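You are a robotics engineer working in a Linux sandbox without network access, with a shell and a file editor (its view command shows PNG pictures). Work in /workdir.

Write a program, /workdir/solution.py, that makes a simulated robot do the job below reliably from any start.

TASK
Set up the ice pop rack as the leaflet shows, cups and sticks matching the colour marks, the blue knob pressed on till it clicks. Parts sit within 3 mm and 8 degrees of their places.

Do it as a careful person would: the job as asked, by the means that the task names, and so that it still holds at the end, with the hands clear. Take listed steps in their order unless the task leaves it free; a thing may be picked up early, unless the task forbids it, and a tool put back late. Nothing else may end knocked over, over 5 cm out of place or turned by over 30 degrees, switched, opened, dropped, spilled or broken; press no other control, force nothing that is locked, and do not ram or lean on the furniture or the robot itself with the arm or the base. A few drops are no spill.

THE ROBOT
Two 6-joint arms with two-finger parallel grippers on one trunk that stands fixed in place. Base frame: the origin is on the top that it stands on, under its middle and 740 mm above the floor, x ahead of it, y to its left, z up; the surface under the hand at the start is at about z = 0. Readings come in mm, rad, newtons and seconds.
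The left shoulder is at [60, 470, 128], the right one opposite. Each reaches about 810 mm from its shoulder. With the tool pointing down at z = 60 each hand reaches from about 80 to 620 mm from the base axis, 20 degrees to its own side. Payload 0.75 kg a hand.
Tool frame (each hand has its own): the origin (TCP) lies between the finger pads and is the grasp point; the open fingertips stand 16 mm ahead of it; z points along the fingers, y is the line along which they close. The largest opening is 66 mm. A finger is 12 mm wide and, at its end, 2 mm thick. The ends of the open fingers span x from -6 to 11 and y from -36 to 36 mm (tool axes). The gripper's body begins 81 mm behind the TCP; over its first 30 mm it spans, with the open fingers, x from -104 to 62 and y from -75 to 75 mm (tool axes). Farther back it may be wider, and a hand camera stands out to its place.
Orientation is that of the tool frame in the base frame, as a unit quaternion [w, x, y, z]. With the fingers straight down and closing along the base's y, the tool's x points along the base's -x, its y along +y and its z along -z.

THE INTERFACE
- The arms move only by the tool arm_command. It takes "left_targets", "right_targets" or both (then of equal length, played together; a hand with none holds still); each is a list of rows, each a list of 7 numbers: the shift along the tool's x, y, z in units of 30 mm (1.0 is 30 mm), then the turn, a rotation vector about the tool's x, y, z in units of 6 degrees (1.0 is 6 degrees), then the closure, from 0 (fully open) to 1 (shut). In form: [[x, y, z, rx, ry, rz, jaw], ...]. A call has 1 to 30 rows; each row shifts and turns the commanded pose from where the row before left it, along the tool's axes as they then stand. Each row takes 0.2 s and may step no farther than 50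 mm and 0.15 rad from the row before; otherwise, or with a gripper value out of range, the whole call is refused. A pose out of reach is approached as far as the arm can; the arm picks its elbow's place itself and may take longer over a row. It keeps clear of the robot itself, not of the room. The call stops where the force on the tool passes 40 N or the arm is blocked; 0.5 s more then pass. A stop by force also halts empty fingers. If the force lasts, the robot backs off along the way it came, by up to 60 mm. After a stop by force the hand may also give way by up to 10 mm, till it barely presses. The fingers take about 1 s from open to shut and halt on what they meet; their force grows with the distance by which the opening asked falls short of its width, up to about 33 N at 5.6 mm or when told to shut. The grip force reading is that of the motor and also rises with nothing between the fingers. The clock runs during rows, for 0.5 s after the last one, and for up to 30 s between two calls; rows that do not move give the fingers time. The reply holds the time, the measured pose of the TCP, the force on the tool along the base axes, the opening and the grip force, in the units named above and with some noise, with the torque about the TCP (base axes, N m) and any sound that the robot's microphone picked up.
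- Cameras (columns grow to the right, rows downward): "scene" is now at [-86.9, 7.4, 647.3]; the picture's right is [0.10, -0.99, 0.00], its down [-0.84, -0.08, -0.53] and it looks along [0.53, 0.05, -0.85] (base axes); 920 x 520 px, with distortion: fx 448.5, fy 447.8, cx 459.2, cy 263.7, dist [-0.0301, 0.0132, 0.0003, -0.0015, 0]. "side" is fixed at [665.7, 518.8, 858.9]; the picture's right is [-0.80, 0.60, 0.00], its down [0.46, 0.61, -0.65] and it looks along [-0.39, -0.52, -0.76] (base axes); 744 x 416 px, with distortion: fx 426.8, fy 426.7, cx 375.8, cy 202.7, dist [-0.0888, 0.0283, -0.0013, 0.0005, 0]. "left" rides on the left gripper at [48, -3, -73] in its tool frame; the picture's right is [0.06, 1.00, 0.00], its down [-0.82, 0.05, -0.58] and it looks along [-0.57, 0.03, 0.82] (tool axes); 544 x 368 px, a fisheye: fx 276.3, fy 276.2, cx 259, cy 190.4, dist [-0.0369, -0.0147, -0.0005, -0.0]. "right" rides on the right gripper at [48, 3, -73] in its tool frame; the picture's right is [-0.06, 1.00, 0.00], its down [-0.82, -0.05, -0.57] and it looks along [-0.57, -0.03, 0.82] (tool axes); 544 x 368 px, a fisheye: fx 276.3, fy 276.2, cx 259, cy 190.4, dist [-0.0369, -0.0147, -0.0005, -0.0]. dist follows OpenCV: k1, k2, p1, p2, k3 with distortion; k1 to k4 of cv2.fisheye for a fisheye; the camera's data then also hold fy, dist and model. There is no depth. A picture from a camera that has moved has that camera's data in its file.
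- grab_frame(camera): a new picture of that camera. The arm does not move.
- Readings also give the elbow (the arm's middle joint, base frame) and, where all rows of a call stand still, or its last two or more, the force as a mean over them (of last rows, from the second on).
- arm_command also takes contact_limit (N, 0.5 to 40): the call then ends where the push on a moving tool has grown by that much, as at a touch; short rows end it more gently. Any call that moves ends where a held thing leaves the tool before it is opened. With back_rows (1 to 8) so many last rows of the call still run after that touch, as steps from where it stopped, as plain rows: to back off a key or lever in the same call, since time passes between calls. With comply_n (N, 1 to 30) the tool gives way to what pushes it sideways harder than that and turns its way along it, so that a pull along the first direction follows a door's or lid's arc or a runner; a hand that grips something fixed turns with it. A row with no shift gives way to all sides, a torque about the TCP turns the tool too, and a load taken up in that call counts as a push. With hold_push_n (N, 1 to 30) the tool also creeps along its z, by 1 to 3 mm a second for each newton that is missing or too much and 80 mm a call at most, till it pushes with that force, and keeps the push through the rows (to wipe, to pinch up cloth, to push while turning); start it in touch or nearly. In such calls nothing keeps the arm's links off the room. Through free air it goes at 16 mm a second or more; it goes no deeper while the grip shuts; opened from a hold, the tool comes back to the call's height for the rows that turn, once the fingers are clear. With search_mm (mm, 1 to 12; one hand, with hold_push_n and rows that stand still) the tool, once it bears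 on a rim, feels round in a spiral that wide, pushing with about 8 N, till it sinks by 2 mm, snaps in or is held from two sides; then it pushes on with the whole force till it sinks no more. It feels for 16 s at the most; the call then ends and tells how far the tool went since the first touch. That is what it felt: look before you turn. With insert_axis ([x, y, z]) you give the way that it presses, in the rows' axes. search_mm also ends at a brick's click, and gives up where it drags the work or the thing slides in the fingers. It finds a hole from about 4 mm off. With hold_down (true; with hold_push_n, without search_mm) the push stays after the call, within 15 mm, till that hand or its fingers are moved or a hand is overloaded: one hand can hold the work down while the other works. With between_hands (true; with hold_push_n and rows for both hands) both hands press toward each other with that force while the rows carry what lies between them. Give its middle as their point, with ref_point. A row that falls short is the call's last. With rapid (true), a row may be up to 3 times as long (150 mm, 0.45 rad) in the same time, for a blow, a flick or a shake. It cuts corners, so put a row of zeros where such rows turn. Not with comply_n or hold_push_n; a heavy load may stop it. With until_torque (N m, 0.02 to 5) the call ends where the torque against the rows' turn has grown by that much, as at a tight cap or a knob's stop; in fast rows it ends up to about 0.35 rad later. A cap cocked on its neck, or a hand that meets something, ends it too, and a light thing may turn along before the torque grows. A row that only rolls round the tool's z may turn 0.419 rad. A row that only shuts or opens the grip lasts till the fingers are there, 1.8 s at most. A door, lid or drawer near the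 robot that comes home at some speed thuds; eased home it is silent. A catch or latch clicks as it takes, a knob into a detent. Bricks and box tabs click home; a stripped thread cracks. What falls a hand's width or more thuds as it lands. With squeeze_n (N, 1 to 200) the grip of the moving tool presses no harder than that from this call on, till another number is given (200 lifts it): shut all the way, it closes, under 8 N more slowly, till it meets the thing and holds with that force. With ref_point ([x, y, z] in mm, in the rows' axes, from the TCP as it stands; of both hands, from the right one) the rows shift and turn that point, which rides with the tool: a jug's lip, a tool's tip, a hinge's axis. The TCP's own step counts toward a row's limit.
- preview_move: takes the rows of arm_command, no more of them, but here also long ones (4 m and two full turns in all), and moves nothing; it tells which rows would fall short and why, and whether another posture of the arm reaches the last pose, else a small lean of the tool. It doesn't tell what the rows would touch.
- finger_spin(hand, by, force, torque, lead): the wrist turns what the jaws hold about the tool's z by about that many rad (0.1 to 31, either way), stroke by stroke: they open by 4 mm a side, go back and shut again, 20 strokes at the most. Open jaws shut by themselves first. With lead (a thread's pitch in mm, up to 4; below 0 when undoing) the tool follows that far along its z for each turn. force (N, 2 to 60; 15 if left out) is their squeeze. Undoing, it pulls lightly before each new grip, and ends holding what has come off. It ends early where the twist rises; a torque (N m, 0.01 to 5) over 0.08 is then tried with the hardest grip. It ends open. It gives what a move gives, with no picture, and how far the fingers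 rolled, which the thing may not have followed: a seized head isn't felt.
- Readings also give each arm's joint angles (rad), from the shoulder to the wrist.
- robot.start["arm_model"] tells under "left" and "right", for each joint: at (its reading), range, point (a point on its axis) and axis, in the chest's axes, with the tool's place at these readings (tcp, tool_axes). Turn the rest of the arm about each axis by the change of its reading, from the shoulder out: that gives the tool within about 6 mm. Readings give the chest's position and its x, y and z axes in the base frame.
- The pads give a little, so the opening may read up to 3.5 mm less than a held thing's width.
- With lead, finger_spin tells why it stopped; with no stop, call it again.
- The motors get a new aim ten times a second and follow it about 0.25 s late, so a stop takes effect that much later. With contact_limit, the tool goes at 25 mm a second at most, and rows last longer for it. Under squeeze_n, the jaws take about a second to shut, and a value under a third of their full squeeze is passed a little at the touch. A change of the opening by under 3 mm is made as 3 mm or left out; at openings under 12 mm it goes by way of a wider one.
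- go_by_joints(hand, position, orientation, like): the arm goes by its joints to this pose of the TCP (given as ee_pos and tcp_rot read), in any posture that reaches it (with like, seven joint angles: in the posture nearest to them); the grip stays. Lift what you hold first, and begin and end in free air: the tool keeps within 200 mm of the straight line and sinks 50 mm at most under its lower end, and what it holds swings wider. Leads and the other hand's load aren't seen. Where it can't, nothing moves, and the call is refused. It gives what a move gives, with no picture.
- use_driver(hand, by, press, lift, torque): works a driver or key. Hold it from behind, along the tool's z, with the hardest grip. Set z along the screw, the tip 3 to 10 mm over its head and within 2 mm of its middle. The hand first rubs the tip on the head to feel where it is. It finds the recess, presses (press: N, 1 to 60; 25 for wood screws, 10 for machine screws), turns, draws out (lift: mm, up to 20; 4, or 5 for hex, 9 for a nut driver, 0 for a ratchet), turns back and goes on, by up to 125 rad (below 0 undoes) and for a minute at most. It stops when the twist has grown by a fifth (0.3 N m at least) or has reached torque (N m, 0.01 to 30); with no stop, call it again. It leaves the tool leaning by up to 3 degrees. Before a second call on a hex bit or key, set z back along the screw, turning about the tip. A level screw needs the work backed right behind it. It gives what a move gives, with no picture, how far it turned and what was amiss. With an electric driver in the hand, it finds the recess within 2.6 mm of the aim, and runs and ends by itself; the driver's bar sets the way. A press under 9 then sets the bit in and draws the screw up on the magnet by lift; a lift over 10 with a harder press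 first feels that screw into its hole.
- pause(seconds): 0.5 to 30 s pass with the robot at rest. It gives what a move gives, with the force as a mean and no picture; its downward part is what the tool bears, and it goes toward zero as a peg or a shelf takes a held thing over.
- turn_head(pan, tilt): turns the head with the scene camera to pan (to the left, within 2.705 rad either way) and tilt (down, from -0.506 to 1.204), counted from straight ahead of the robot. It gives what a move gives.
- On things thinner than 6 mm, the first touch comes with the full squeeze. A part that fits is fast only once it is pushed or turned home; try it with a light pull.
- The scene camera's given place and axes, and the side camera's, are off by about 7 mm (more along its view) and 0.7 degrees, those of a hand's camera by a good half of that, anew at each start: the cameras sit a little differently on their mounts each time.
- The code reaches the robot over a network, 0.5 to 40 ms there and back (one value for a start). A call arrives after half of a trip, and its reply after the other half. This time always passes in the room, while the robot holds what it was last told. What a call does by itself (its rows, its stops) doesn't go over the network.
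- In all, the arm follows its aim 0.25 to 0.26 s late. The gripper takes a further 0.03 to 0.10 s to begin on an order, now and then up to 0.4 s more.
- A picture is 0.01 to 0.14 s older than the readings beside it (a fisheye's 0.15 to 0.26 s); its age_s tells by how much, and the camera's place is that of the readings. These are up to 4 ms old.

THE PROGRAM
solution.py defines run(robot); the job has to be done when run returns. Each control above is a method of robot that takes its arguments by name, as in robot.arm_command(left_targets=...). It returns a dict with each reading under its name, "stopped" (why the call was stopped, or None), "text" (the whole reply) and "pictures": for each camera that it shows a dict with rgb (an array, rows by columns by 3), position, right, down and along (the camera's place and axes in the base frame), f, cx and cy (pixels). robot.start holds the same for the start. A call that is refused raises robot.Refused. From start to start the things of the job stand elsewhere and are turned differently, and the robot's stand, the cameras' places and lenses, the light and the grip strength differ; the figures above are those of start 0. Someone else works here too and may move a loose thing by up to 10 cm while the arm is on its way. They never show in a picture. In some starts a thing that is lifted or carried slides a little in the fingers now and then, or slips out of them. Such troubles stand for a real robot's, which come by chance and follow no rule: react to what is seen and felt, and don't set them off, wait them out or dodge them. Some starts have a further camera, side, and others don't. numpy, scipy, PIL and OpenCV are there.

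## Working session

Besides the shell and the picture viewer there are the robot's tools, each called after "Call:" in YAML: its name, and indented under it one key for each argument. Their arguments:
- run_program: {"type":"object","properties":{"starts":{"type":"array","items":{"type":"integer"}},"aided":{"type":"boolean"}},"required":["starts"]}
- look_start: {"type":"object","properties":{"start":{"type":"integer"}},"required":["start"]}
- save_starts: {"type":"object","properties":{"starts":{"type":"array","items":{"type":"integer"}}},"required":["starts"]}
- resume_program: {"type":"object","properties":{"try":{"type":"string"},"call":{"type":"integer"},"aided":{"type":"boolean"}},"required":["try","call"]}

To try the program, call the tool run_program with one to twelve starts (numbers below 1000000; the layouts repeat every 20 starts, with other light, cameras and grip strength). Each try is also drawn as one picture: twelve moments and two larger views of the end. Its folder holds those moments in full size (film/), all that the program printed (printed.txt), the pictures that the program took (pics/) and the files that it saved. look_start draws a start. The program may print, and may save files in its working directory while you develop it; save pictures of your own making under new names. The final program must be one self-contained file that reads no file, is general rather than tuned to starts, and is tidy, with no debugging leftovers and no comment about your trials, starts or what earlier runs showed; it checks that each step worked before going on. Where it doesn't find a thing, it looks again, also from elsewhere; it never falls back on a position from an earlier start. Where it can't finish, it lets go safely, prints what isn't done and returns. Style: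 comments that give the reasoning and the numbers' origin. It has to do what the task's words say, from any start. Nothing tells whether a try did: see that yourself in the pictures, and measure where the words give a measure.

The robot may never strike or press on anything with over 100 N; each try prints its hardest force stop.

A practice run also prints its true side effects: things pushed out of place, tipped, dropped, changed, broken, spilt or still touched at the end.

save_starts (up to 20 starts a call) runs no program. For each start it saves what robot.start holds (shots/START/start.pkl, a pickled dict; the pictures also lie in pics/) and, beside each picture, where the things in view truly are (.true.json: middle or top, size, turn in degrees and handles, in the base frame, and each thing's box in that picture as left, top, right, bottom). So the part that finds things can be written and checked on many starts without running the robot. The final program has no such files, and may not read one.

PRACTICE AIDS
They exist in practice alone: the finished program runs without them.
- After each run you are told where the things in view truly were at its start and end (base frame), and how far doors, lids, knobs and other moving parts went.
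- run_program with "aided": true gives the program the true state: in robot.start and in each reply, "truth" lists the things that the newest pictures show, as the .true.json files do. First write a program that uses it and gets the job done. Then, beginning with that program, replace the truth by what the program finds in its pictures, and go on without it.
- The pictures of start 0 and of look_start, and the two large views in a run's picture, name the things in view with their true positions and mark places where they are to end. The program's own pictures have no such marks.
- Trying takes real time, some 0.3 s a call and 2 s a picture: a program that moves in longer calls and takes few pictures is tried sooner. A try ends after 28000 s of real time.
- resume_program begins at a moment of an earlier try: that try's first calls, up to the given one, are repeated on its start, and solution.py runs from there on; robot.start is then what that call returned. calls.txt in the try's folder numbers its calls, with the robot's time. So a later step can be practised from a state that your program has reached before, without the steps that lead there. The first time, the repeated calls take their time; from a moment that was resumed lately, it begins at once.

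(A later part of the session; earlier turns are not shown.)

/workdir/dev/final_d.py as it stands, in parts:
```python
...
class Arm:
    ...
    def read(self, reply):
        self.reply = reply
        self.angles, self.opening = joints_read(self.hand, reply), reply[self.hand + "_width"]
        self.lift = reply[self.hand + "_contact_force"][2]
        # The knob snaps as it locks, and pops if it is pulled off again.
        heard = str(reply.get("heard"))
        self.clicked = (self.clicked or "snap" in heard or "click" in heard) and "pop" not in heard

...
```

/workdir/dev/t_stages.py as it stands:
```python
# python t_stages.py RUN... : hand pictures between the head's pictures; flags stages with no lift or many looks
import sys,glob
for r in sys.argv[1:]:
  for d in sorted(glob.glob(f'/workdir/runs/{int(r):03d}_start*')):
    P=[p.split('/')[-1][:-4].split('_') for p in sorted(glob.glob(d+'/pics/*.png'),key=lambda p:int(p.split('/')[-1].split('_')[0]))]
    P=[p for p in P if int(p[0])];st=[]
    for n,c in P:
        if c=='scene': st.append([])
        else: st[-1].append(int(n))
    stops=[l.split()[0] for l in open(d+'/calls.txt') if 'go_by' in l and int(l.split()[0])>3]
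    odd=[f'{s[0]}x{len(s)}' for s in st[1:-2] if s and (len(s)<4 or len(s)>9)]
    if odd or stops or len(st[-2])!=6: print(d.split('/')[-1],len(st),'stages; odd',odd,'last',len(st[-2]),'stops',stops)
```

Call:
run_program:
  starts: [240,241,242,245,246,248,249,250,263,274,276,278]

```text
start 240: the program ran to its end; ended at 752 s after 516 calls; force stops 0; side effects: none; picture: runs/047_start240/film.png
truly, at the start (base frame, mm): red ice pop cup middle [451.0, 313.0, 37.0], turned -137.0 degrees; red ice pop stick middle [272.0, -384.0, 48.0], turned -85.0 degrees; yellow ice pop cup middle [302.0, 429.0, 37.0], turned -114.0 degrees; yellow ice pop stick middle [386.0, -274.0, 48.0], turned -74.0 degrees; green ice pop cup middle [188.0, 78.0, 37.0], turned -176.0 degrees; green ice pop stick middle [264.0, -280.0, 48.0], turned -85.0 degrees; yellow ice pop cup middle [441.0, 155.0, 37.0], turned -13.0 degrees; yellow ice pop stick middle [268.0, -332.0, 48.0], turned -85.0 degrees; green ice pop cup middle [75.0, 130.0, 37.0], turned 174.0 degrees; green ice pop stick middle [415.0, -374.0, 48.0], turned -74.0 degrees; red ice pop cup middle [426.0, -13.0, 37.0], turned 140.0 degrees; red ice pop stick middle [401.0, -324.0, 48.0], turned -74.0 degrees; stick guide middle [174.0, -119.0, 18.0], turned -91.0 degrees; lock knob middle [406.0, -128.0, 13.0], turned -142.0 degrees; stick rest middle [268.0, -332.0, 31.0], turned -85.0 degrees; stick rest middle [401.0, -324.0, 31.0], turned -74.0 degrees
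truly, at the end (base frame, mm): red ice pop cup middle [331.0, 58.0, 49.0], turned 90.0 degrees; red ice pop stick middle [329.0, -160.0, 80.0], turned -90.0 degrees; yellow ice pop cup middle [330.0, 21.0, 49.0], turned 90.0 degrees; yellow ice pop stick middle [330.0, 18.0, 80.0], turned -90.0 degrees; green ice pop cup middle [330.0, -121.0, 49.0], turned -90.0 degrees; green ice pop stick middle [329.0, -19.0, 80.0], turned -90.0 degrees; yellow ice pop cup middle [329.0, -82.0, 49.0], turned -90.0 degrees; yellow ice pop stick middle [328.0, -84.0, 80.0], turned -90.0 degrees; green ice pop cup middle [330.0, -18.0, 49.0], turned 90.0 degrees; green ice pop stick middle [329.0, -121.0, 80.0], turned -90.0 degrees; red ice pop cup middle [330.0, -159.0, 49.0], turned 90.0 degrees; red ice pop stick middle [329.0, 57.0, 80.0], turned -90.0 degrees; stick guide middle [329.0, -51.0, 90.0], turned -90.0 degrees; lock knob middle [330.0, -50.0, 108.0], turned 104.0 degrees; stick rest middle [269.0, -332.0, 31.0], turned -85.0 degrees; stick rest middle [401.0, -323.0, 31.0], turned -74.0 degrees
The rack is set up.

start 241: the program ran to its end; ended at 757 s after 525 calls; force stops 0; side effects: none; picture: runs/047_start241/film.png
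truly, at the start (base frame, mm): red ice pop cup middle [209.0, 390.0, 37.0], turned 65.0 degrees; red ice pop stick middle [247.0, -370.0, 48.0], turned -123.0 degrees; yellow ice pop cup middle [124.0, 175.0, 37.0], turned 30.0 degrees; yellow ice pop stick middle [478.0, -230.0, 48.0], turned -102.0 degrees; green ice pop cup middle [305.0, 396.0, 37.0], turned -47.0 degrees; green ice pop stick middle [303.0, -283.0, 48.0], turned -123.0 degrees; yellow ice pop cup middle [169.0, 261.0, 37.0], turned 73.0 degrees; yellow ice pop stick middle [275.0, -326.0, 48.0], turned -123.0 degrees; green ice pop cup middle [129.0, 78.0, 37.0], turned -172.0 degrees; green ice pop stick middle [457.0, -331.0, 48.0], turned -102.0 degrees; red ice pop cup middle [486.0, 11.0, 37.0], turned -59.0 degrees; red ice pop stick middle [468.0, -280.0, 48.0], turned -102.0 degrees; stick guide middle [237.0, -54.0, 18.0], turned -98.0 degrees; lock knob middle [111.0, 2.0, 13.0], turned 6.0 degrees; cup rest middle [270.0, 255.0, 33.0], turned -90.0 degrees; cup rest middle [385.0, 255.0, 33.0], turned -90.0 degrees
truly, at the end (base frame, mm): red ice pop cup middle [379.0, 57.0, 49.0], turned 90.0 degrees; red ice pop stick middle [379.0, -159.0, 80.0], turned -90.0 degrees; yellow ice pop cup middle [381.0, -82.0, 49.0], turned 90.0 degrees; yellow ice pop stick middle [379.0, 18.0, 80.0], turned -90.0 degrees; green ice pop cup middle [380.0, -19.0, 49.0], turned -90.0 degrees; green ice pop stick middle [380.0, -20.0, 80.0], turned -90.0 degrees; yellow ice pop cup middle [379.0, 19.0, 49.0], turned 90.0 degrees; yellow ice pop stick middle [379.0, -84.0, 80.0], turned -90.0 degrees; green ice pop cup middle [380.0, -121.0, 49.0], turned -90.0 degrees; green ice pop stick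 middle [379.0, -122.0, 80.0], turned -90.0 degrees; red ice pop cup middle [380.0, -158.0, 49.0], turned -90.0 degrees; red ice pop stick middle [380.0, 56.0, 80.0], turned -89.0 degrees; stick guide middle [380.0, -51.0, 90.0], turned -90.0 degrees; lock knob middle [380.0, -50.0, 108.0], turned -36.0 degrees; stick rest middle [274.0, -327.0, 31.0], turned -123.0 degrees; cup rest middle [270.0, 255.0, 33.0], turned -90.0 degrees
The rack is set up.

start 242: the program ran to its end; ended at 752 s after 518 calls; force stops 0; side effects: none; picture: runs/047_start242/film.png
truly, at the start (base frame, mm): red ice pop cup middle [144.0, 19.0, 37.0], turned 144.0 degrees; red ice pop stick middle [297.0, -425.0, 48.0], turned -96.0 degrees; yellow ice pop cup middle [140.0, 308.0, 37.0], turned -103.0 degrees; yellow ice pop stick middle [480.0, -240.0, 48.0], turned -102.0 degrees; green ice pop cup middle [492.0, 144.0, 37.0], turned -107.0 degrees; green ice pop stick middle [307.0, -322.0, 48.0], turned -96.0 degrees; yellow ice pop cup middle [339.0, 420.0, 37.0], turned 98.0 degrees; yellow ice pop stick middle [302.0, -373.0, 48.0], turned -96.0 degrees; green ice pop cup middle [177.0, 134.0, 37.0], turned 150.0 degrees; green ice pop stick middle [459.0, -342.0, 48.0], turned -102.0 degrees; red ice pop cup middle [480.0, -13.0, 37.0], turned 171.0 degrees; red ice pop stick middle [470.0, -291.0, 48.0], turned -102.0 degrees; stick guide middle [268.0, -41.0, 18.0], turned -93.0 degrees; lock knob middle [429.0, -414.0, 13.0], turned 104.0 degrees; cup rest middle [385.0, 255.0, 33.0], turned -90.0 degrees; cup rest middle [270.0, 255.0, 33.0], turned -90.0 degrees
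truly, at the end (base frame, mm): red ice pop cup middle [380.0, 59.0, 49.0], turned 89.0 degrees; red ice pop stick middle [380.0, -159.0, 80.0], turned -89.0 degrees; yellow ice pop cup middle [381.0, -83.0, 49.0], turned 90.0 degrees; yellow ice pop stick middle [381.0, 18.0, 80.0], turned -90.0 degrees; green ice pop cup middle [380.0, -19.0, 49.0], turned -90.0 degrees; green ice pop stick middle [381.0, -19.0, 80.0], turned -89.0 degrees; yellow ice pop cup middle [381.0, 19.0, 49.0], turned 90.0 degrees; yellow ice pop stick middle [379.0, -84.0, 80.0], turned -90.0 degrees; green ice pop cup middle [380.0, -121.0, 49.0], turned 90.0 degrees; green ice pop stick middle [380.0, -121.0, 80.0], turned -90.0 degrees; red ice pop cup middle [380.0, -158.0, 49.0], turned -90.0 degrees; red ice pop stick middle [381.0, 57.0, 80.0], turned -90.0 degrees; stick guide middle [380.0, -51.0, 90.0], turned -90.0 degrees; lock knob middle [380.0, -50.0, 108.0], turned 103.0 degrees; stick rest middle [301.0, -373.0, 31.0], turned -96.0 degrees; cup rest middle [270.0, 255.0, 33.0], turned -90.0 degrees
The rack is set up.

start 245: the program ran to its end; ended at 743 s after 507 calls; force stops 0; side effects: none; picture: runs/047_start245/film.png
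truly, at the start (base frame, mm): red ice pop cup middle [128.0, 89.0, 37.0], turned 120.0 degrees; red ice pop stick middle [289.0, -338.0, 48.0], turned -79.0 degrees; yellow ice pop cup middle [486.0, 125.0, 37.0], turned 2.0 degrees; yellow ice pop stick middle [416.0, -301.0, 48.0], turned -78.0 degrees; green ice pop cup middle [311.0, 434.0, 37.0], turned -157.0 degrees; green ice pop stick middle [269.0, -236.0, 48.0], turned -79.0 degrees; yellow ice pop cup middle [586.0, 212.0, 37.0], turned -157.0 degrees; yellow ice pop stick middle [279.0, -287.0, 48.0], turned -79.0 degrees; green ice pop cup middle [184.0, 251.0, 41.0], turned -107.0 degrees; green ice pop stick middle [438.0, -403.0, 48.0], turned -78.0 degrees; red ice pop cup middle [157.0, -101.0, 37.0], turned -166.0 degrees; red ice pop stick middle [427.0, -352.0, 48.0], turned -78.0 degrees; stick guide middle [242.0, -28.0, 18.0], turned -83.0 degrees; lock knob middle [465.0, -139.0, 13.0], turned 104.0 degrees; stick rest middle [279.0, -287.0, 31.0], turned -79.0 degrees; stick rest middle [427.0, -352.0, 31.0], turned -78.0 degrees
truly, at the end (base frame, mm): red ice pop cup middle [380.0, 58.0, 49.0], turned 89.0 degrees; red ice pop stick middle [380.0, 59.0, 80.0], turned 90.0 degrees; yellow ice pop cup middle [380.0, -82.0, 49.0], turned -89.0 degrees; yellow ice pop stick middle [378.0, -81.0, 80.0], turned -91.0 degrees; green ice pop cup middle [381.0, -18.0, 49.0], turned 90.0 degrees; green ice pop stick middle [378.0, -17.0, 80.0], turned -90.0 degrees; yellow ice pop cup middle [380.0, 19.0, 49.0], turned 90.0 degrees; yellow ice pop stick middle [379.0, 21.0, 80.0], turned -90.0 degrees; green ice pop cup middle [380.0, -120.0, 49.0], turned -90.0 degrees; green ice pop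 stick middle [380.0, -120.0, 80.0], turned 90.0 degrees; red ice pop cup middle [380.0, -158.0, 49.0], turned -90.0 degrees; red ice pop stick middle [378.0, -157.0, 80.0], turned -90.0 degrees; stick guide middle [379.0, -50.0, 90.0], turned -90.0 degrees; lock knob middle [380.0, -50.0, 108.0], turned -8.0 degrees; stick rest middle [279.0, -287.0, 31.0], turned -79.0 degrees; stick rest middle [427.0, -352.0, 31.0], turned -78.0 degrees
The rack is set up.

start 246: the program ran to its end; ended at 771 s after 532 calls; force stops 0; side effects: none; picture: runs/047_start246/film.png
truly, at the start (base frame, mm): red ice pop cup middle [526.0, 405.0, 37.0], turned 178.0 degrees; red ice pop stick middle [232.0, -337.0, 48.0], turned -114.0 degrees; yellow ice pop cup middle [145.0, 314.0, 37.0], turned -122.0 degrees; yellow ice pop stick middle [465.0, -266.0, 48.0], turned -107.0 degrees; green ice pop cup middle [463.0, -133.0, 37.0], turned 7.0 degrees; green ice pop stick middle [275.0, -243.0, 48.0], turned -114.0 degrees; yellow ice pop cup middle [72.0, 136.0, 37.0], turned -35.0 degrees; yellow ice pop stick middle [253.0, -290.0, 48.0], turned -114.0 degrees; green ice pop cup middle [464.0, 3.0, 37.0], turned 144.0 degrees; green ice pop stick middle [434.0, -366.0, 48.0], turned -107.0 degrees; red ice pop cup middle [204.0, 394.0, 37.0], turned -113.0 degrees; red ice pop stick middle [449.0, -316.0, 48.0], turned -107.0 degrees; stick guide middle [243.0, -4.0, 18.0], turned -81.0 degrees; lock knob middle [565.0, -378.0, 13.0], turned 30.0 degrees; stick rest middle [253.0, -290.0, 31.0], turned -114.0 degrees; cup rest middle [385.0, 255.0, 33.0], turned -90.0 degrees
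truly, at the end (base frame, mm): red ice pop cup middle [380.0, 59.0, 49.0], turned 90.0 degrees; red ice pop stick middle [381.0, -160.0, 80.0], turned -90.0 degrees; yellow ice pop cup middle [380.0, 20.0, 49.0], turned -90.0 degrees; yellow ice pop stick middle [379.0, 18.0, 80.0], turned -89.0 degrees; green ice pop cup middle [380.0, -120.0, 49.0], turned 90.0 degrees; green ice pop stick middle [380.0, -20.0, 80.0], turned -90.0 degrees; yellow ice pop cup middle [380.0, -81.0, 49.0], turned -90.0 degrees; yellow ice pop stick middle [381.0, -84.0, 80.0], turned -90.0 degrees; green ice pop cup middle [379.0, -18.0, 49.0], turned 89.0 degrees; green ice pop stick middle [381.0, -121.0, 80.0], turned -90.0 degrees; red ice pop cup middle [380.0, -159.0, 49.0], turned -90.0 degrees; red ice pop stick middle [379.0, 56.0, 80.0], turned -89.0 degrees; stick guide middle [380.0, -51.0, 90.0], turned -90.0 degrees; lock knob middle [380.0, -50.0, 108.0], turned 75.0 degrees; stick rest middle [253.0, -290.0, 31.0], turned -114.0 degrees; cup rest middle [270.0, 255.0, 33.0], turned -90.0 degrees
The rack is set up.

start 248: the program ran to its end; ended at 754 s after 527 calls; force stops 0; side effects: none; picture: runs/047_start248/film.png
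truly, at the start (base frame, mm): red ice pop cup middle [473.0, -94.0, 37.0], turned 21.0 degrees; red ice pop stick middle [252.0, -416.0, 48.0], turned -98.0 degrees; yellow ice pop cup middle [448.0, 422.0, 37.0], turned 152.0 degrees; yellow ice pop stick middle [409.0, -306.0, 48.0], turned -75.0 degrees; green ice pop cup middle [156.0, 131.0, 37.0], turned -44.0 degrees; green ice pop stick middle [266.0, -313.0, 48.0], turned -98.0 degrees; yellow ice pop cup middle [478.0, 212.0, 37.0], turned 1.0 degrees; yellow ice pop stick middle [259.0, -364.0, 48.0], turned -98.0 degrees; green ice pop cup middle [367.0, 435.0, 37.0], turned 44.0 degrees; green ice pop stick middle [437.0, -407.0, 48.0], turned -75.0 degrees; red ice pop cup middle [75.0, 241.0, 37.0], turned -98.0 degrees; red ice pop stick middle [423.0, -356.0, 48.0], turned -75.0 degrees; stick guide middle [250.0, -71.0, 18.0], turned -93.0 degrees; lock knob middle [118.0, -79.0, 13.0], turned -13.0 degrees; cup rest middle [385.0, 255.0, 33.0], turned -90.0 degrees; cup rest middle [270.0, 255.0, 33.0], turned -90.0 degrees
truly, at the end (base frame, mm): red ice pop cup middle [380.0, -158.0, 49.0], turned 91.0 degrees; red ice pop stick middle [382.0, -158.0, 80.0], turned -90.0 degrees; yellow ice pop cup middle [381.0, 20.0, 49.0], turned 89.0 degrees; yellow ice pop stick middle [380.0, 21.0, 80.0], turned -88.0 degrees; green ice pop cup middle [381.0, -119.0, 49.0], turned -90.0 degrees; green ice pop stick middle [380.0, -18.0, 80.0], turned -90.0 degrees; yellow ice pop cup middle [379.0, -81.0, 49.0], turned -90.0 degrees; yellow ice pop stick middle [381.0, -82.0, 80.0], turned -90.0 degrees; green ice pop cup middle [381.0, -18.0, 49.0], turned -91.0 degrees; green ice pop stick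 middle [381.0, -120.0, 80.0], turned 90.0 degrees; red ice pop cup middle [380.0, 58.0, 49.0], turned -91.0 degrees; red ice pop stick middle [379.0, 59.0, 80.0], turned -89.0 degrees; stick guide middle [380.0, -49.0, 90.0], turned 90.0 degrees; lock knob middle [380.0, -50.0, 108.0], turned -59.0 degrees; stick rest middle [257.0, -364.0, 31.0], turned -97.0 degrees; stick rest middle [421.0, -357.0, 31.0], turned -75.0 degrees
The rack is set up.

start 249: the program ran to its end; ended at 804 s after 571 calls; force stops 0; side effects: none; picture: runs/047_start249/film.png
truly, at the start (base frame, mm): red ice pop cup middle [83.0, 85.0, 37.0], turned 33.0 degrees; red ice pop stick middle [239.0, -385.0, 48.0], turned -89.0 degrees; yellow ice pop cup middle [155.0, 364.0, 37.0], turned 123.0 degrees; yellow ice pop stick middle [433.0, -297.0, 48.0], turned -91.0 degrees; green ice pop cup middle [152.0, -94.0, 37.0], turned 174.0 degrees; green ice pop stick middle [237.0, -281.0, 48.0], turned -89.0 degrees; yellow ice pop cup middle [478.0, 397.0, 37.0], turned 152.0 degrees; yellow ice pop stick middle [238.0, -333.0, 48.0], turned -89.0 degrees; green ice pop cup middle [191.0, 204.0, 37.0], turned -1.0 degrees; green ice pop stick middle [431.0, -401.0, 48.0], turned -91.0 degrees; red ice pop cup middle [458.0, -62.0, 37.0], turned 109.0 degrees; red ice pop stick middle [432.0, -349.0, 48.0], turned -91.0 degrees; stick guide middle [267.0, -6.0, 18.0], turned -90.0 degrees; lock knob middle [494.0, -465.0, 13.0], turned 60.0 degrees; stick rest middle [238.0, -333.0, 31.0], turned -89.0 degrees; cup rest middle [270.0, 255.0, 33.0], turned -90.0 degrees
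truly, at the end (base frame, mm): red ice pop cup middle [380.0, 58.0, 49.0], turned -89.0 degrees; red ice pop stick middle [378.0, -160.0, 80.0], turned -90.0 degrees; yellow ice pop cup middle [380.0, -83.0, 49.0], turned 90.0 degrees; yellow ice pop stick middle [379.0, 19.0, 80.0], turned -91.0 degrees; green ice pop cup middle [380.0, -120.0, 49.0], turned -90.0 degrees; green ice pop stick middle [380.0, -20.0, 80.0], turned -90.0 degrees; yellow ice pop cup middle [381.0, 20.0, 49.0], turned 90.0 degrees; yellow ice pop stick middle [378.0, -84.0, 80.0], turned -89.0 degrees; green ice pop cup middle [379.0, -19.0, 49.0], turned -90.0 degrees; green ice pop stick middle [380.0, -122.0, 80.0], turned -90.0 degrees; red ice pop cup middle [380.0, -158.0, 49.0], turned 89.0 degrees; red ice pop stick middle [379.0, 57.0, 80.0], turned -90.0 degrees; stick guide middle [379.0, -51.0, 90.0], turned -90.0 degrees; lock knob middle [380.0, -50.0, 108.0], turned 127.0 degrees; stick rest middle [238.0, -332.0, 31.0], turned -88.0 degrees; stick rest middle [432.0, -348.0, 31.0], turned -92.0 degrees
The rack is set up.

start 250: the program ran to its end; ended at 814 s after 566 calls; force stops 0; side effects: none; picture: runs/047_start250/film.png
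truly, at the start (base frame, mm): red ice pop cup middle [445.0, 105.0, 37.0], turned 2.0 degrees; red ice pop stick middle [257.0, -421.0, 48.0], turned -81.0 degrees; yellow ice pop cup middle [117.0, 100.0, 37.0], turned -116.0 degrees; yellow ice pop stick middle [426.0, -296.0, 48.0], turned -118.0 degrees; green ice pop cup middle [560.0, 307.0, 37.0], turned -30.0 degrees; green ice pop stick middle [240.0, -318.0, 48.0], turned -81.0 degrees; yellow ice pop cup middle [226.0, 433.0, 37.0], turned -138.0 degrees; yellow ice pop stick middle [249.0, -369.0, 48.0], turned -81.0 degrees; green ice pop cup middle [486.0, 330.0, 37.0], turned 47.0 degrees; green ice pop stick middle [378.0, -388.0, 48.0], turned -118.0 degrees; red ice pop cup middle [94.0, 211.0, 37.0], turned -132.0 degrees; red ice pop stick middle [402.0, -342.0, 48.0], turned -118.0 degrees; stick guide middle [272.0, -91.0, 18.0], turned -93.0 degrees; lock knob middle [117.0, -50.0, 13.0], turned 2.0 degrees; cup rest middle [385.0, 255.0, 33.0], turned -90.0 degrees; cup rest middle [270.0, 255.0, 33.0], turned -90.0 degrees
truly, at the end (base frame, mm): red ice pop cup middle [379.0, -158.0, 49.0], turned -90.0 degrees; red ice pop stick middle [380.0, -158.0, 80.0], turned -91.0 degrees; yellow ice pop cup middle [380.0, -81.0, 49.0], turned -90.0 degrees; yellow ice pop stick middle [380.0, 20.0, 80.0], turned -90.0 degrees; green ice pop cup middle [381.0, -121.0, 49.0], turned -90.0 degrees; green ice pop stick middle [381.0, -18.0, 80.0], turned -90.0 degrees; yellow ice pop cup middle [381.0, 19.0, 49.0], turned 90.0 degrees; yellow ice pop stick middle [379.0, -82.0, 80.0], turned -92.0 degrees; green ice pop cup middle [380.0, -18.0, 49.0], turned -91.0 degrees; green ice pop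 stick middle [380.0, -120.0, 80.0], turned -92.0 degrees; red ice pop cup middle [379.0, 57.0, 49.0], turned -90.0 degrees; red ice pop stick middle [380.0, 58.0, 80.0], turned -88.0 degrees; stick guide middle [380.0, -50.0, 90.0], turned -90.0 degrees; lock knob middle [380.0, -50.0, 108.0], turned -16.0 degrees; stick rest middle [249.0, -369.0, 31.0], turned -81.0 degrees; stick rest middle [400.0, -341.0, 31.0], turned -118.0 degrees
The rack is set up.

start 263: the program ran to its end; ended at 854 s after 582 calls; force stops 0; side effects: none; picture: runs/047_start263/film.png
truly, at the start (base frame, mm): red ice pop cup middle [195.0, 329.0, 37.0], turned 173.0 degrees; red ice pop stick middle [253.0, -317.0, 48.0], turned -111.0 degrees; yellow ice pop cup middle [153.0, 166.0, 37.0], turned -55.0 degrees; yellow ice pop stick middle [548.0, -204.0, 48.0], turned -105.0 degrees; green ice pop cup middle [485.0, 44.0, 37.0], turned -133.0 degrees; green ice pop stick middle [290.0, -220.0, 48.0], turned -111.0 degrees; yellow ice pop cup middle [454.0, 241.0, 13.0], turned 36.0 degrees; yellow ice pop stick middle [272.0, -269.0, 48.0], turned -111.0 degrees; green ice pop cup middle [475.0, 361.0, 37.0], turned 72.0 degrees; green ice pop stick middle [521.0, -304.0, 48.0], turned -105.0 degrees; red ice pop cup middle [52.0, 151.0, 37.0], turned -28.0 degrees; red ice pop stick middle [534.0, -254.0, 48.0], turned -105.0 degrees; stick guide middle [274.0, 15.0, 18.0], turned -89.0 degrees; lock knob middle [417.0, -162.0, 13.0], turned -159.0 degrees; stick rest middle [272.0, -269.0, 31.0], turned -111.0 degrees; wooden rest middle [274.0, 15.0, 7.0], turned -89.0 degrees
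truly, at the end (base frame, mm): red ice pop cup middle [380.0, 158.0, 49.0], turned 91.0 degrees; red ice pop stick middle [379.0, -60.0, 80.0], turned -90.0 degrees; yellow ice pop cup middle [380.0, 18.0, 49.0], turned -90.0 degrees; yellow ice pop stick middle [380.0, 119.0, 80.0], turned -91.0 degrees; green ice pop cup middle [380.0, -20.0, 49.0], turned -91.0 degrees; green ice pop stick middle [379.0, 81.0, 80.0], turned -91.0 degrees; yellow ice pop cup middle [380.0, 120.0, 49.0], turned 90.0 degrees; yellow ice pop stick middle [379.0, 16.0, 80.0], turned -90.0 degrees; green ice pop cup middle [380.0, 83.0, 49.0], turned -90.0 degrees; green ice pop stick middle [380.0, -22.0, 80.0], turned -90.0 degrees; red ice pop cup middle [380.0, -58.0, 49.0], turned 91.0 degrees; red ice pop stick middle [380.0, 157.0, 80.0], turned -90.0 degrees; stick guide middle [380.0, 49.0, 90.0], turned -90.0 degrees; lock knob middle [380.0, 50.0, 108.0], turned -119.0 degrees; cup rest middle [270.0, 355.0, 33.0], turned -90.0 degrees; cup rest middle [385.0, 355.0, 33.0], turned -90.0 degrees
The rack is set up.

start 274: the program ran to its end; ended at 836 s after 604 calls; force stops 0; side effects: none; picture: runs/047_start274/film.png
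truly, at the start (base frame, mm): red ice pop cup middle [446.0, 42.0, 37.0], turned -46.0 degrees; red ice pop stick middle [277.0, -347.0, 48.0], turned -90.0 degrees; yellow ice pop cup middle [485.0, 421.0, 37.0], turned 11.0 degrees; yellow ice pop stick middle [410.0, -211.0, 48.0], turned -80.0 degrees; green ice pop cup middle [421.0, 247.0, 37.0], turned -13.0 degrees; green ice pop stick middle [277.0, -243.0, 48.0], turned -90.0 degrees; yellow ice pop cup middle [408.0, 544.0, 37.0], turned 175.0 degrees; yellow ice pop stick middle [277.0, -295.0, 48.0], turned -90.0 degrees; green ice pop cup middle [91.0, 83.0, 37.0], turned -2.0 degrees; green ice pop stick middle [428.0, -314.0, 48.0], turned -80.0 degrees; red ice pop cup middle [8.0, 277.0, 37.0], turned -49.0 degrees; red ice pop stick middle [419.0, -263.0, 48.0], turned -80.0 degrees; stick guide middle [214.0, 15.0, 18.0], turned -87.0 degrees; lock knob middle [110.0, -60.0, 13.0], turned 59.0 degrees; cup rest middle [335.0, 355.0, 33.0], turned -90.0 degrees; wooden rest middle [214.0, 15.0, 7.0], turned -87.0 degrees
truly, at the end (base frame, mm): red ice pop cup middle [331.0, -58.0, 49.0], turned -90.0 degrees; red ice pop stick middle [329.0, -59.0, 80.0], turned -90.0 degrees; yellow ice pop cup middle [331.0, 17.0, 49.0], turned -90.0 degrees; yellow ice pop stick middle [329.0, 119.0, 80.0], turned -91.0 degrees; green ice pop cup middle [330.0, 82.0, 49.0], turned -90.0 degrees; green ice pop stick middle [330.0, 82.0, 80.0], turned -91.0 degrees; yellow ice pop cup middle [331.0, 120.0, 49.0], turned 90.0 degrees; yellow ice pop stick middle [329.0, 18.0, 80.0], turned -90.0 degrees; green ice pop cup middle [331.0, -20.0, 49.0], turned -90.0 degrees; green ice pop stick middle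 [329.0, -21.0, 80.0], turned -90.0 degrees; red ice pop cup middle [329.0, 159.0, 49.0], turned -90.0 degrees; red ice pop stick middle [330.0, 159.0, 80.0], turned -89.0 degrees; stick guide middle [330.0, 50.0, 90.0], turned -90.0 degrees; lock knob middle [330.0, 50.0, 108.0], turned 83.0 degrees; cup rest middle [220.0, 355.0, 33.0], turned -90.0 degrees; cup rest middle [335.0, 355.0, 33.0], turned -90.0 degrees
The rack is set up.

start 276: the program ran to its end; ended at 950 s after 694 calls; force stops 0; side effects: none; picture: runs/047_start276/film.png
truly, at the start (base frame, mm): red ice pop cup middle [483.0, 229.0, 37.0], turned -80.0 degrees; red ice pop stick middle [227.0, -319.0, 48.0], turned -91.0 degrees; yellow ice pop cup middle [166.0, 257.0, 37.0], turned 28.0 degrees; yellow ice pop stick middle [540.0, -176.0, 48.0], turned -87.0 degrees; green ice pop cup middle [465.0, -77.0, 37.0], turned -169.0 degrees; green ice pop stick middle [229.0, -215.0, 48.0], turned -91.0 degrees; yellow ice pop cup middle [489.0, 329.0, 37.0], turned -2.0 degrees; yellow ice pop stick middle [228.0, -267.0, 48.0], turned -91.0 degrees; green ice pop cup middle [469.0, 481.0, 37.0], turned 113.0 degrees; green ice pop stick middle [546.0, -280.0, 48.0], turned -87.0 degrees; red ice pop cup middle [154.0, 161.0, 37.0], turned -116.0 degrees; red ice pop stick middle [543.0, -228.0, 48.0], turned -87.0 degrees; stick guide middle [255.0, 50.0, 18.0], turned -90.0 degrees; lock knob middle [320.0, -32.0, 13.0], turned 8.0 degrees; stick rest middle [228.0, -267.0, 31.0], turned -91.0 degrees; wooden rest middle [255.0, 50.0, 7.0], turned -90.0 degrees
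truly, at the end (base frame, mm): red ice pop cup middle [380.0, 158.0, 49.0], turned -91.0 degrees; red ice pop stick middle [379.0, -59.0, 80.0], turned -90.0 degrees; yellow ice pop cup middle [381.0, 17.0, 49.0], turned 90.0 degrees; yellow ice pop stick middle [380.0, 119.0, 80.0], turned -91.0 degrees; green ice pop cup middle [380.0, -20.0, 49.0], turned -90.0 degrees; green ice pop stick middle [380.0, 82.0, 80.0], turned -92.0 degrees; yellow ice pop cup middle [379.0, 120.0, 49.0], turned -90.0 degrees; yellow ice pop stick middle [379.0, 17.0, 80.0], turned -89.0 degrees; green ice pop cup middle [380.0, 82.0, 49.0], turned 90.0 degrees; green ice pop stick middle [379.0, -22.0, 80.0], turned -90.0 degrees; red ice pop cup middle [380.0, -58.0, 49.0], turned -91.0 degrees; red ice pop stick middle [380.0, 157.0, 80.0], turned -90.0 degrees; stick guide middle [380.0, 49.0, 90.0], turned -90.0 degrees; lock knob middle [380.0, 50.0, 108.0], turned -36.0 degrees; cup rest middle [270.0, 355.0, 33.0], turned -90.0 degrees; cup rest middle [385.0, 355.0, 33.0], turned -90.0 degrees
The rack is set up.

start 278: the program ran to its end; ended at 841 s after 591 calls; force stops 0; side effects: none; picture: runs/047_start278/film.png
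truly, at the start (base frame, mm): red ice pop cup middle [479.0, 366.0, 37.0], turned -19.0 degrees; red ice pop stick middle [326.0, -325.0, 48.0], turned -78.0 degrees; yellow ice pop cup middle [127.0, 155.0, 37.0], turned -27.0 degrees; yellow ice pop stick middle [429.0, -214.0, 48.0], turned -89.0 degrees; green ice pop cup middle [261.0, 509.0, 37.0], turned 83.0 degrees; green ice pop stick middle [305.0, -223.0, 48.0], turned -78.0 degrees; yellow ice pop cup middle [506.0, 138.0, 37.0], turned 108.0 degrees; yellow ice pop stick middle [315.0, -274.0, 48.0], turned -78.0 degrees; green ice pop cup middle [149.0, 281.0, 37.0], turned 172.0 degrees; green ice pop stick middle [430.0, -318.0, 48.0], turned -89.0 degrees; red ice pop cup middle [413.0, 234.0, 38.0], turned 96.0 degrees; red ice pop stick middle [429.0, -266.0, 48.0], turned -89.0 degrees; stick guide middle [251.0, 67.0, 18.0], turned -91.0 degrees; lock knob middle [165.0, -213.0, 13.0], turned -177.0 degrees; stick rest middle [315.0, -274.0, 31.0], turned -78.0 degrees; stick rest middle [429.0, -266.0, 31.0], turned -89.0 degrees
truly, at the end (base frame, mm): red ice pop cup middle [379.0, 159.0, 49.0], turned -90.0 degrees; red ice pop stick middle [381.0, -57.0, 80.0], turned -90.0 degrees; yellow ice pop cup middle [380.0, 120.0, 49.0], turned -90.0 degrees; yellow ice pop stick middle [380.0, 120.0, 80.0], turned -90.0 degrees; green ice pop cup middle [381.0, 82.0, 49.0], turned -90.0 degrees; green ice pop stick middle [380.0, 82.0, 80.0], turned -90.0 degrees; yellow ice pop cup middle [379.0, 18.0, 49.0], turned 90.0 degrees; yellow ice pop stick middle [381.0, 19.0, 80.0], turned -89.0 degrees; green ice pop cup middle [381.0, -21.0, 49.0], turned 90.0 degrees; green ice pop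 stick middle [381.0, -19.0, 80.0], turned -89.0 degrees; red ice pop cup middle [380.0, -58.0, 49.0], turned -91.0 degrees; red ice pop stick middle [379.0, 158.0, 80.0], turned -90.0 degrees; stick guide middle [380.0, 51.0, 90.0], turned -90.0 degrees; lock knob middle [380.0, 50.0, 108.0], turned -132.0 degrees; cup rest middle [270.0, 355.0, 33.0], turned -90.0 degrees; cup rest middle [385.0, 355.0, 33.0], turned -90.0 degrees
The rack is set up.
```

```bash
cd /workdir; ls runs/047_start240 runs/047_start240/film; dev/py t_stages.py 47; for d in runs/046* runs/047*; do echo "== $d"; cat $d/printed.txt | head -8; done; ls dev | tr '\n' ' '
```

```text
runs/047_start240:
calls.txt
film
film.png
pics
printed.txt
solution.py

runs/047_start240/film:
00_0s.png
01_44s.png
02_101s.png
03_138s.png
04_195s.png
05_282s.png
06_355s.png
07_499s.png
08_554s.png
09_627s.png
10_722s.png
11_752s.png
047_start240 17 stages; odd ['205x3'] last 6 stops []
047_start241 17 stages; odd ['202x3', '385x11'] last 6 stops []
047_start242 17 stages; odd ['177x3'] last 6 stops []
047_start245 17 stages; odd ['170x3'] last 6 stops []
047_start246 18 stages; odd ['140x2', '244x3'] last 6 stops []
047_start248 17 stages; odd ['254x1'] last 6 stops []
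047_start249 17 stages; odd ['147x3'] last 6 stops []
047_start250 19 stages; odd ['180x3', '234x3', '320x1'] last 6 stops []
047_start263 20 stages; odd ['69x3', '297x1'] last 6 stops []
047_start274 18 stages; odd ['509x10'] last 6 stops []
047_start276 20 stages; odd ['447x11', '576x2'] last 6 stops []
047_start278 18 stages; odd ['476x10'] last 6 stops []
== runs/046_start243
The rack is set up.
== runs/046_start244
The rack is set up.
== runs/046_start247
The rack is set up.
== runs/046_start251
The rack is set up.
== runs/046_start252
The rack is set up.
== runs/046_start253
The rack is set up.
== runs/046_start254
The rack is set up.
== runs/046_start255
The rack is set up.
== runs/046_start256
The rack is set up.
== runs/046_start257
The rack is set up.
== runs/046_start258
The rack is set up.
== runs/046_start259
The rack is set up.
== runs/047_start240
The rack is set up.
== runs/047_start241
The rack is set up.
== runs/047_start242
The rack is set up.
== runs/047_start245
The rack is set up.
== runs/047_start246
The rack is set up.
== runs/047_start248
The rack is set up.
== runs/047_start249
The rack is set up.
== runs/047_start250
The rack is set up.
== runs/047_start263
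The rack is set up.
== runs/047_start274
The rack is set up.
== runs/047_start276
The rack is set up.
== runs/047_start278
The rack is set up.
_e.py _t.py _t2.py all_views.sh basic.py build.py e1.py ed.py final_a.py final_b.py final_c.py final_d.py flt.py geo.py grab.py hooks.py ims.py kin0.py leads.py lib.py m1.py m10.py m11.py m12.py m13.py m14.py m15.py m16.py m17.py m2.py m3.py m4.py m5.py m6.py m7.py m8.py m9.py m_aim.py m_aim2.py m_col.py m_col2.py m_col3.py m_col4.py m_col5.py obs3.pkl pics.py py replay.py sh.py src_before_tidy src_ctx14_before src_final_c state.py t_cal.py t_dips.py t_drop.py t_first.py t_grip.py t_grips.py t_hover.py t_moved.py t_moved2.py t_one.py t_onguide.py t_oor.py t_plan.py t_review.py t_seated.py t_slides.py t_stages.py t_stray.py t_survey.py t_table.py t_table2.py t_trouble.py t_views.py t_yaw.py util.py x_dip.py x_gcheck.py x_jump.py x_jump2.py x_lay.py x_letdown.py x_toknob.py x_twist.py x_weak.py 
```

View /workdir/runs/047_start276/film.png

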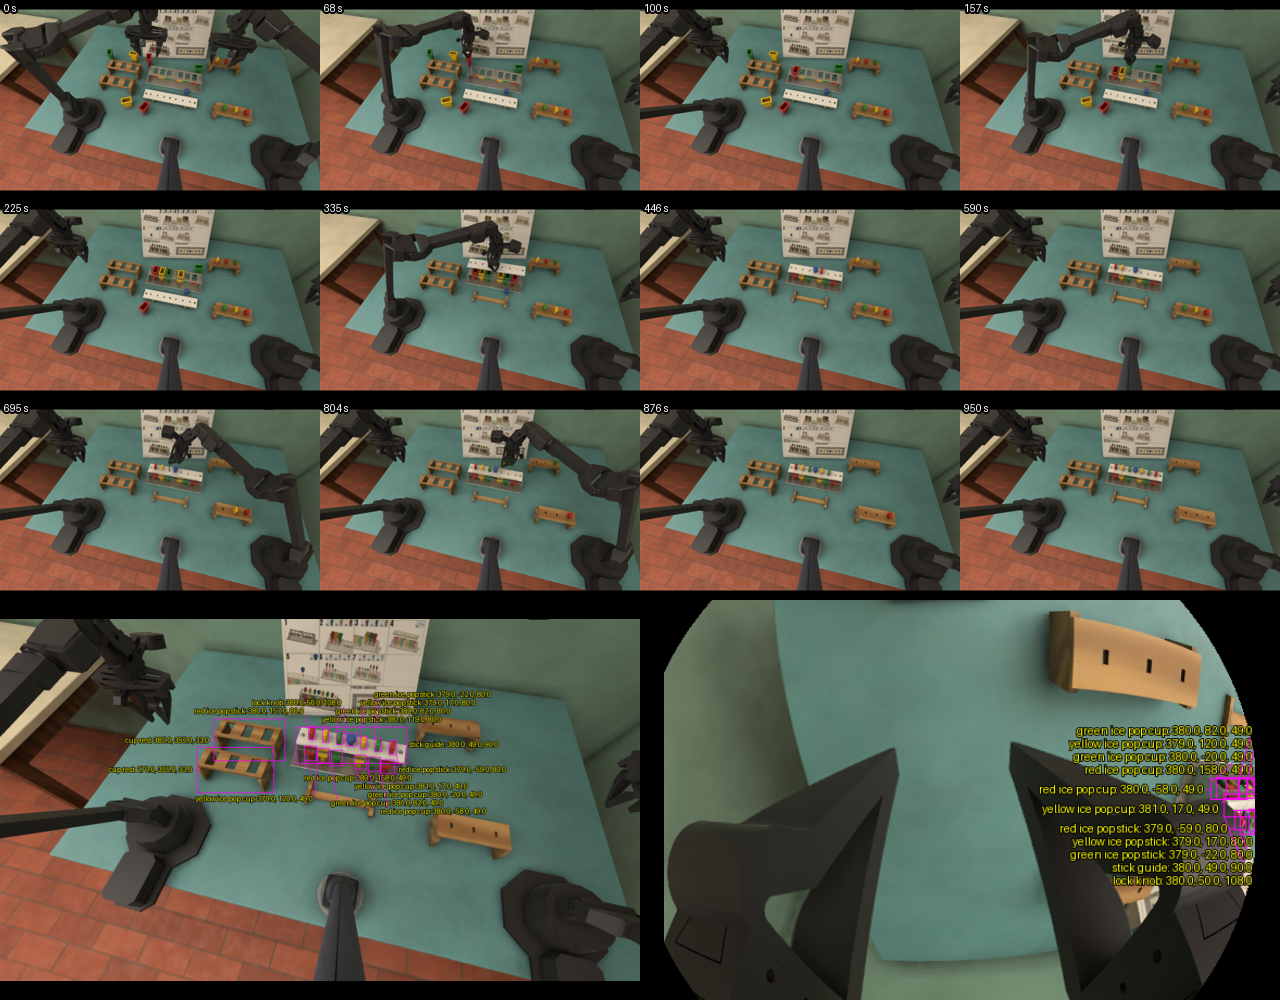

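```bash
cd /workdir; cat dev/t_seated.py | head -40; ls shots | head; python - <<'E'
import json,glob
f=sorted(glob.glob('/workdir/shots/*/pics/*scene*.true.json'))[:1] or sorted(glob.glob('/workdir/shots/*/*.true.json'))[:1]
print(f); print(open(f[0]).read()[:700])
E
```

```text
# do head pictures in mid-run lose seated parts?
from grab import *
for run in sys.argv[1:]:
    V=cached(run)
    for n,d in sorted(V.items()):
        if d['caller']=='survey':
            v=mk(d);w=mkworld(d);out=[]
            for t in w.loose:
                if t.home and t.kind is not GUIDE:
                    hull,scale,pixel=t.kind.hull,v.scale(t.middle),v.pixels(t.middle)
                    m=Patch(v,t.colour,w.free_pixels(v,t.colour,[t]),pixel,(hull.radius+14)*scale+4,w.covers(v,[t])).match(hull,t.T)
                    if m.shown>.3*m.whole: out.append(f'{t.kind.name[0]}{m.quality:.2f}/{m.shown/m.whole:.1f}')
            print(run,n,*out)
0
1
10
11
12
13
14
15
16
17
['/workdir/shots/0/pics/000_scene.true.json']
{"time_s": 0.0, "things": [{"name": "red ice pop cup", "centre": [451.0, 313.0, 37.0], "size": [32.0, 52.0, 74.0], "yaw": -137.0, "tilt": 0, "foot_top_z": [0.0, 74.0], "box": [304, 157, 340, 202]}, {"name": "red ice pop stick", "centre": [272.0, -384.0, 48.0], "size": [12.0, 24.0, 84.0], "yaw": -85.0, "tilt": 0, "foot_top_z": [6.0, 90.0], "box": [739, 282, 759, 303]}, {"name": "yellow ice pop cup", "centre": [302.0, 429.0, 37.0], "size": [32.0, 52.0, 74.0], "yaw": -114.0, "tilt": 0, "foot_top_z": [0.0, 74.0], "box": [207, 214, 254, 263]}, {"name": "yellow ice pop stick", "centre": [386.0, -274.0, 48.0], "size": [12.0, 24.0, 84.0], "yaw": -74.0, "tilt": 0, "foot_top_z": [6.0, 90.0], "box": [6
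```

```bash
cd /workdir && cat dev/pics.py; wc -l solution.py src/*; grep -n "^def \|^class \|    def " src/*job* 2>/dev/null | head -120
```

```text
# python pics.py RUNDIR cols scale name... -> /tmp/a.png of a run's own pictures
import sys,cv2,numpy as np,glob
d,cols,k=sys.argv[1],int(sys.argv[2]),float(sys.argv[3]);ims=[]
for a in sys.argv[4:]:
    f=glob.glob(f'/workdir/runs/{d}/pics/{int(a):03d}_*.png')[0];im=cv2.imread(f)
    if 'scene' not in f: im=im[::-1,::-1]
    im=cv2.resize(im,(int(544*k),int(368*k)),interpolation=cv2.INTER_AREA).copy();cv2.putText(im,f.split('/')[-1][:-4],(5,16),0,.5,(255,255,255),2);ims.append(im)
while len(ims)%cols: ims.append(ims[0]*0)
cv2.imwrite('/tmp/a.png',np.vstack([np.hstack(ims[i:i+cols]) for i in range(0,len(ims),cols)]))
  2230 solution.py
    13 src/00_head.py
    83 src/10_geometry.py
   124 src/20_shapes.py
   103 src/25_parts.py
   117 src/27_body.py
   155 src/30_view.py
   182 src/40_fit.py
   348 src/50_world.py
   232 src/60_arm.py
   275 src/70_plan.py
   652 src/80_job.py
  4514 total
6:def fitted_mount(nominal, shots):
8:    def sights(d):
16:def camera_error(view, rack, spread):
22:class Job:
23:    def __init__(self, robot):
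31:    def look(self, arm=None):
41:    def rest_of_robot(self, arm):
44:    def obstacles(self, arm):
47:    def travel(self, arm, goal, opening=None):
64:    def park(self, arm):
68:    def can_stand(self, arm, tool, room):
76:    def find_fixtures(self):
88:    def shoot_rack(self, arm):
101:    def calibrate(self, scene):
107:        def errors(x):
140:    def survey(self):
148:    def unseen(self, view, points):
158:    def hunt(self, wanted):
195:    def take(self, thing, carry):
239:    def see_grip(self, arm, view):
245:        def sights(d):
258:    def see_holder(self, arm, view, holder, seat):
274:    def insert(self, arm, place, nominal):
280:        def look_again():
288:        def tool_for(z):
291:        def hover():
295:        def offset():
298:        def height():
301:        def astray():
356:    def set_down(self, arm, T):
370:    def let_go(self, arm):
377:    def put(self, arm, place, T):
401:    def put_aside(self, arm, origin):
417:    def let_down(self, arm):
422:    def drag(self, thing):
453:    def check(self, arm, thing, seat):
480:    def review(self, stick):
516:    def seat_pose(self, seat):
521:    def holder(self, seat):
524:    def seats(self):
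531:    def open_seats(self):
534:    def next_carry(self, seat):
556:    def work_on(self, seat):
581:    def minding_slips(self, arm):
590:    def get_ready(self):
602:    def fill_seats(self):
615:    def work(self):
626:    def withdraw(self):
638:def run(robot):
```

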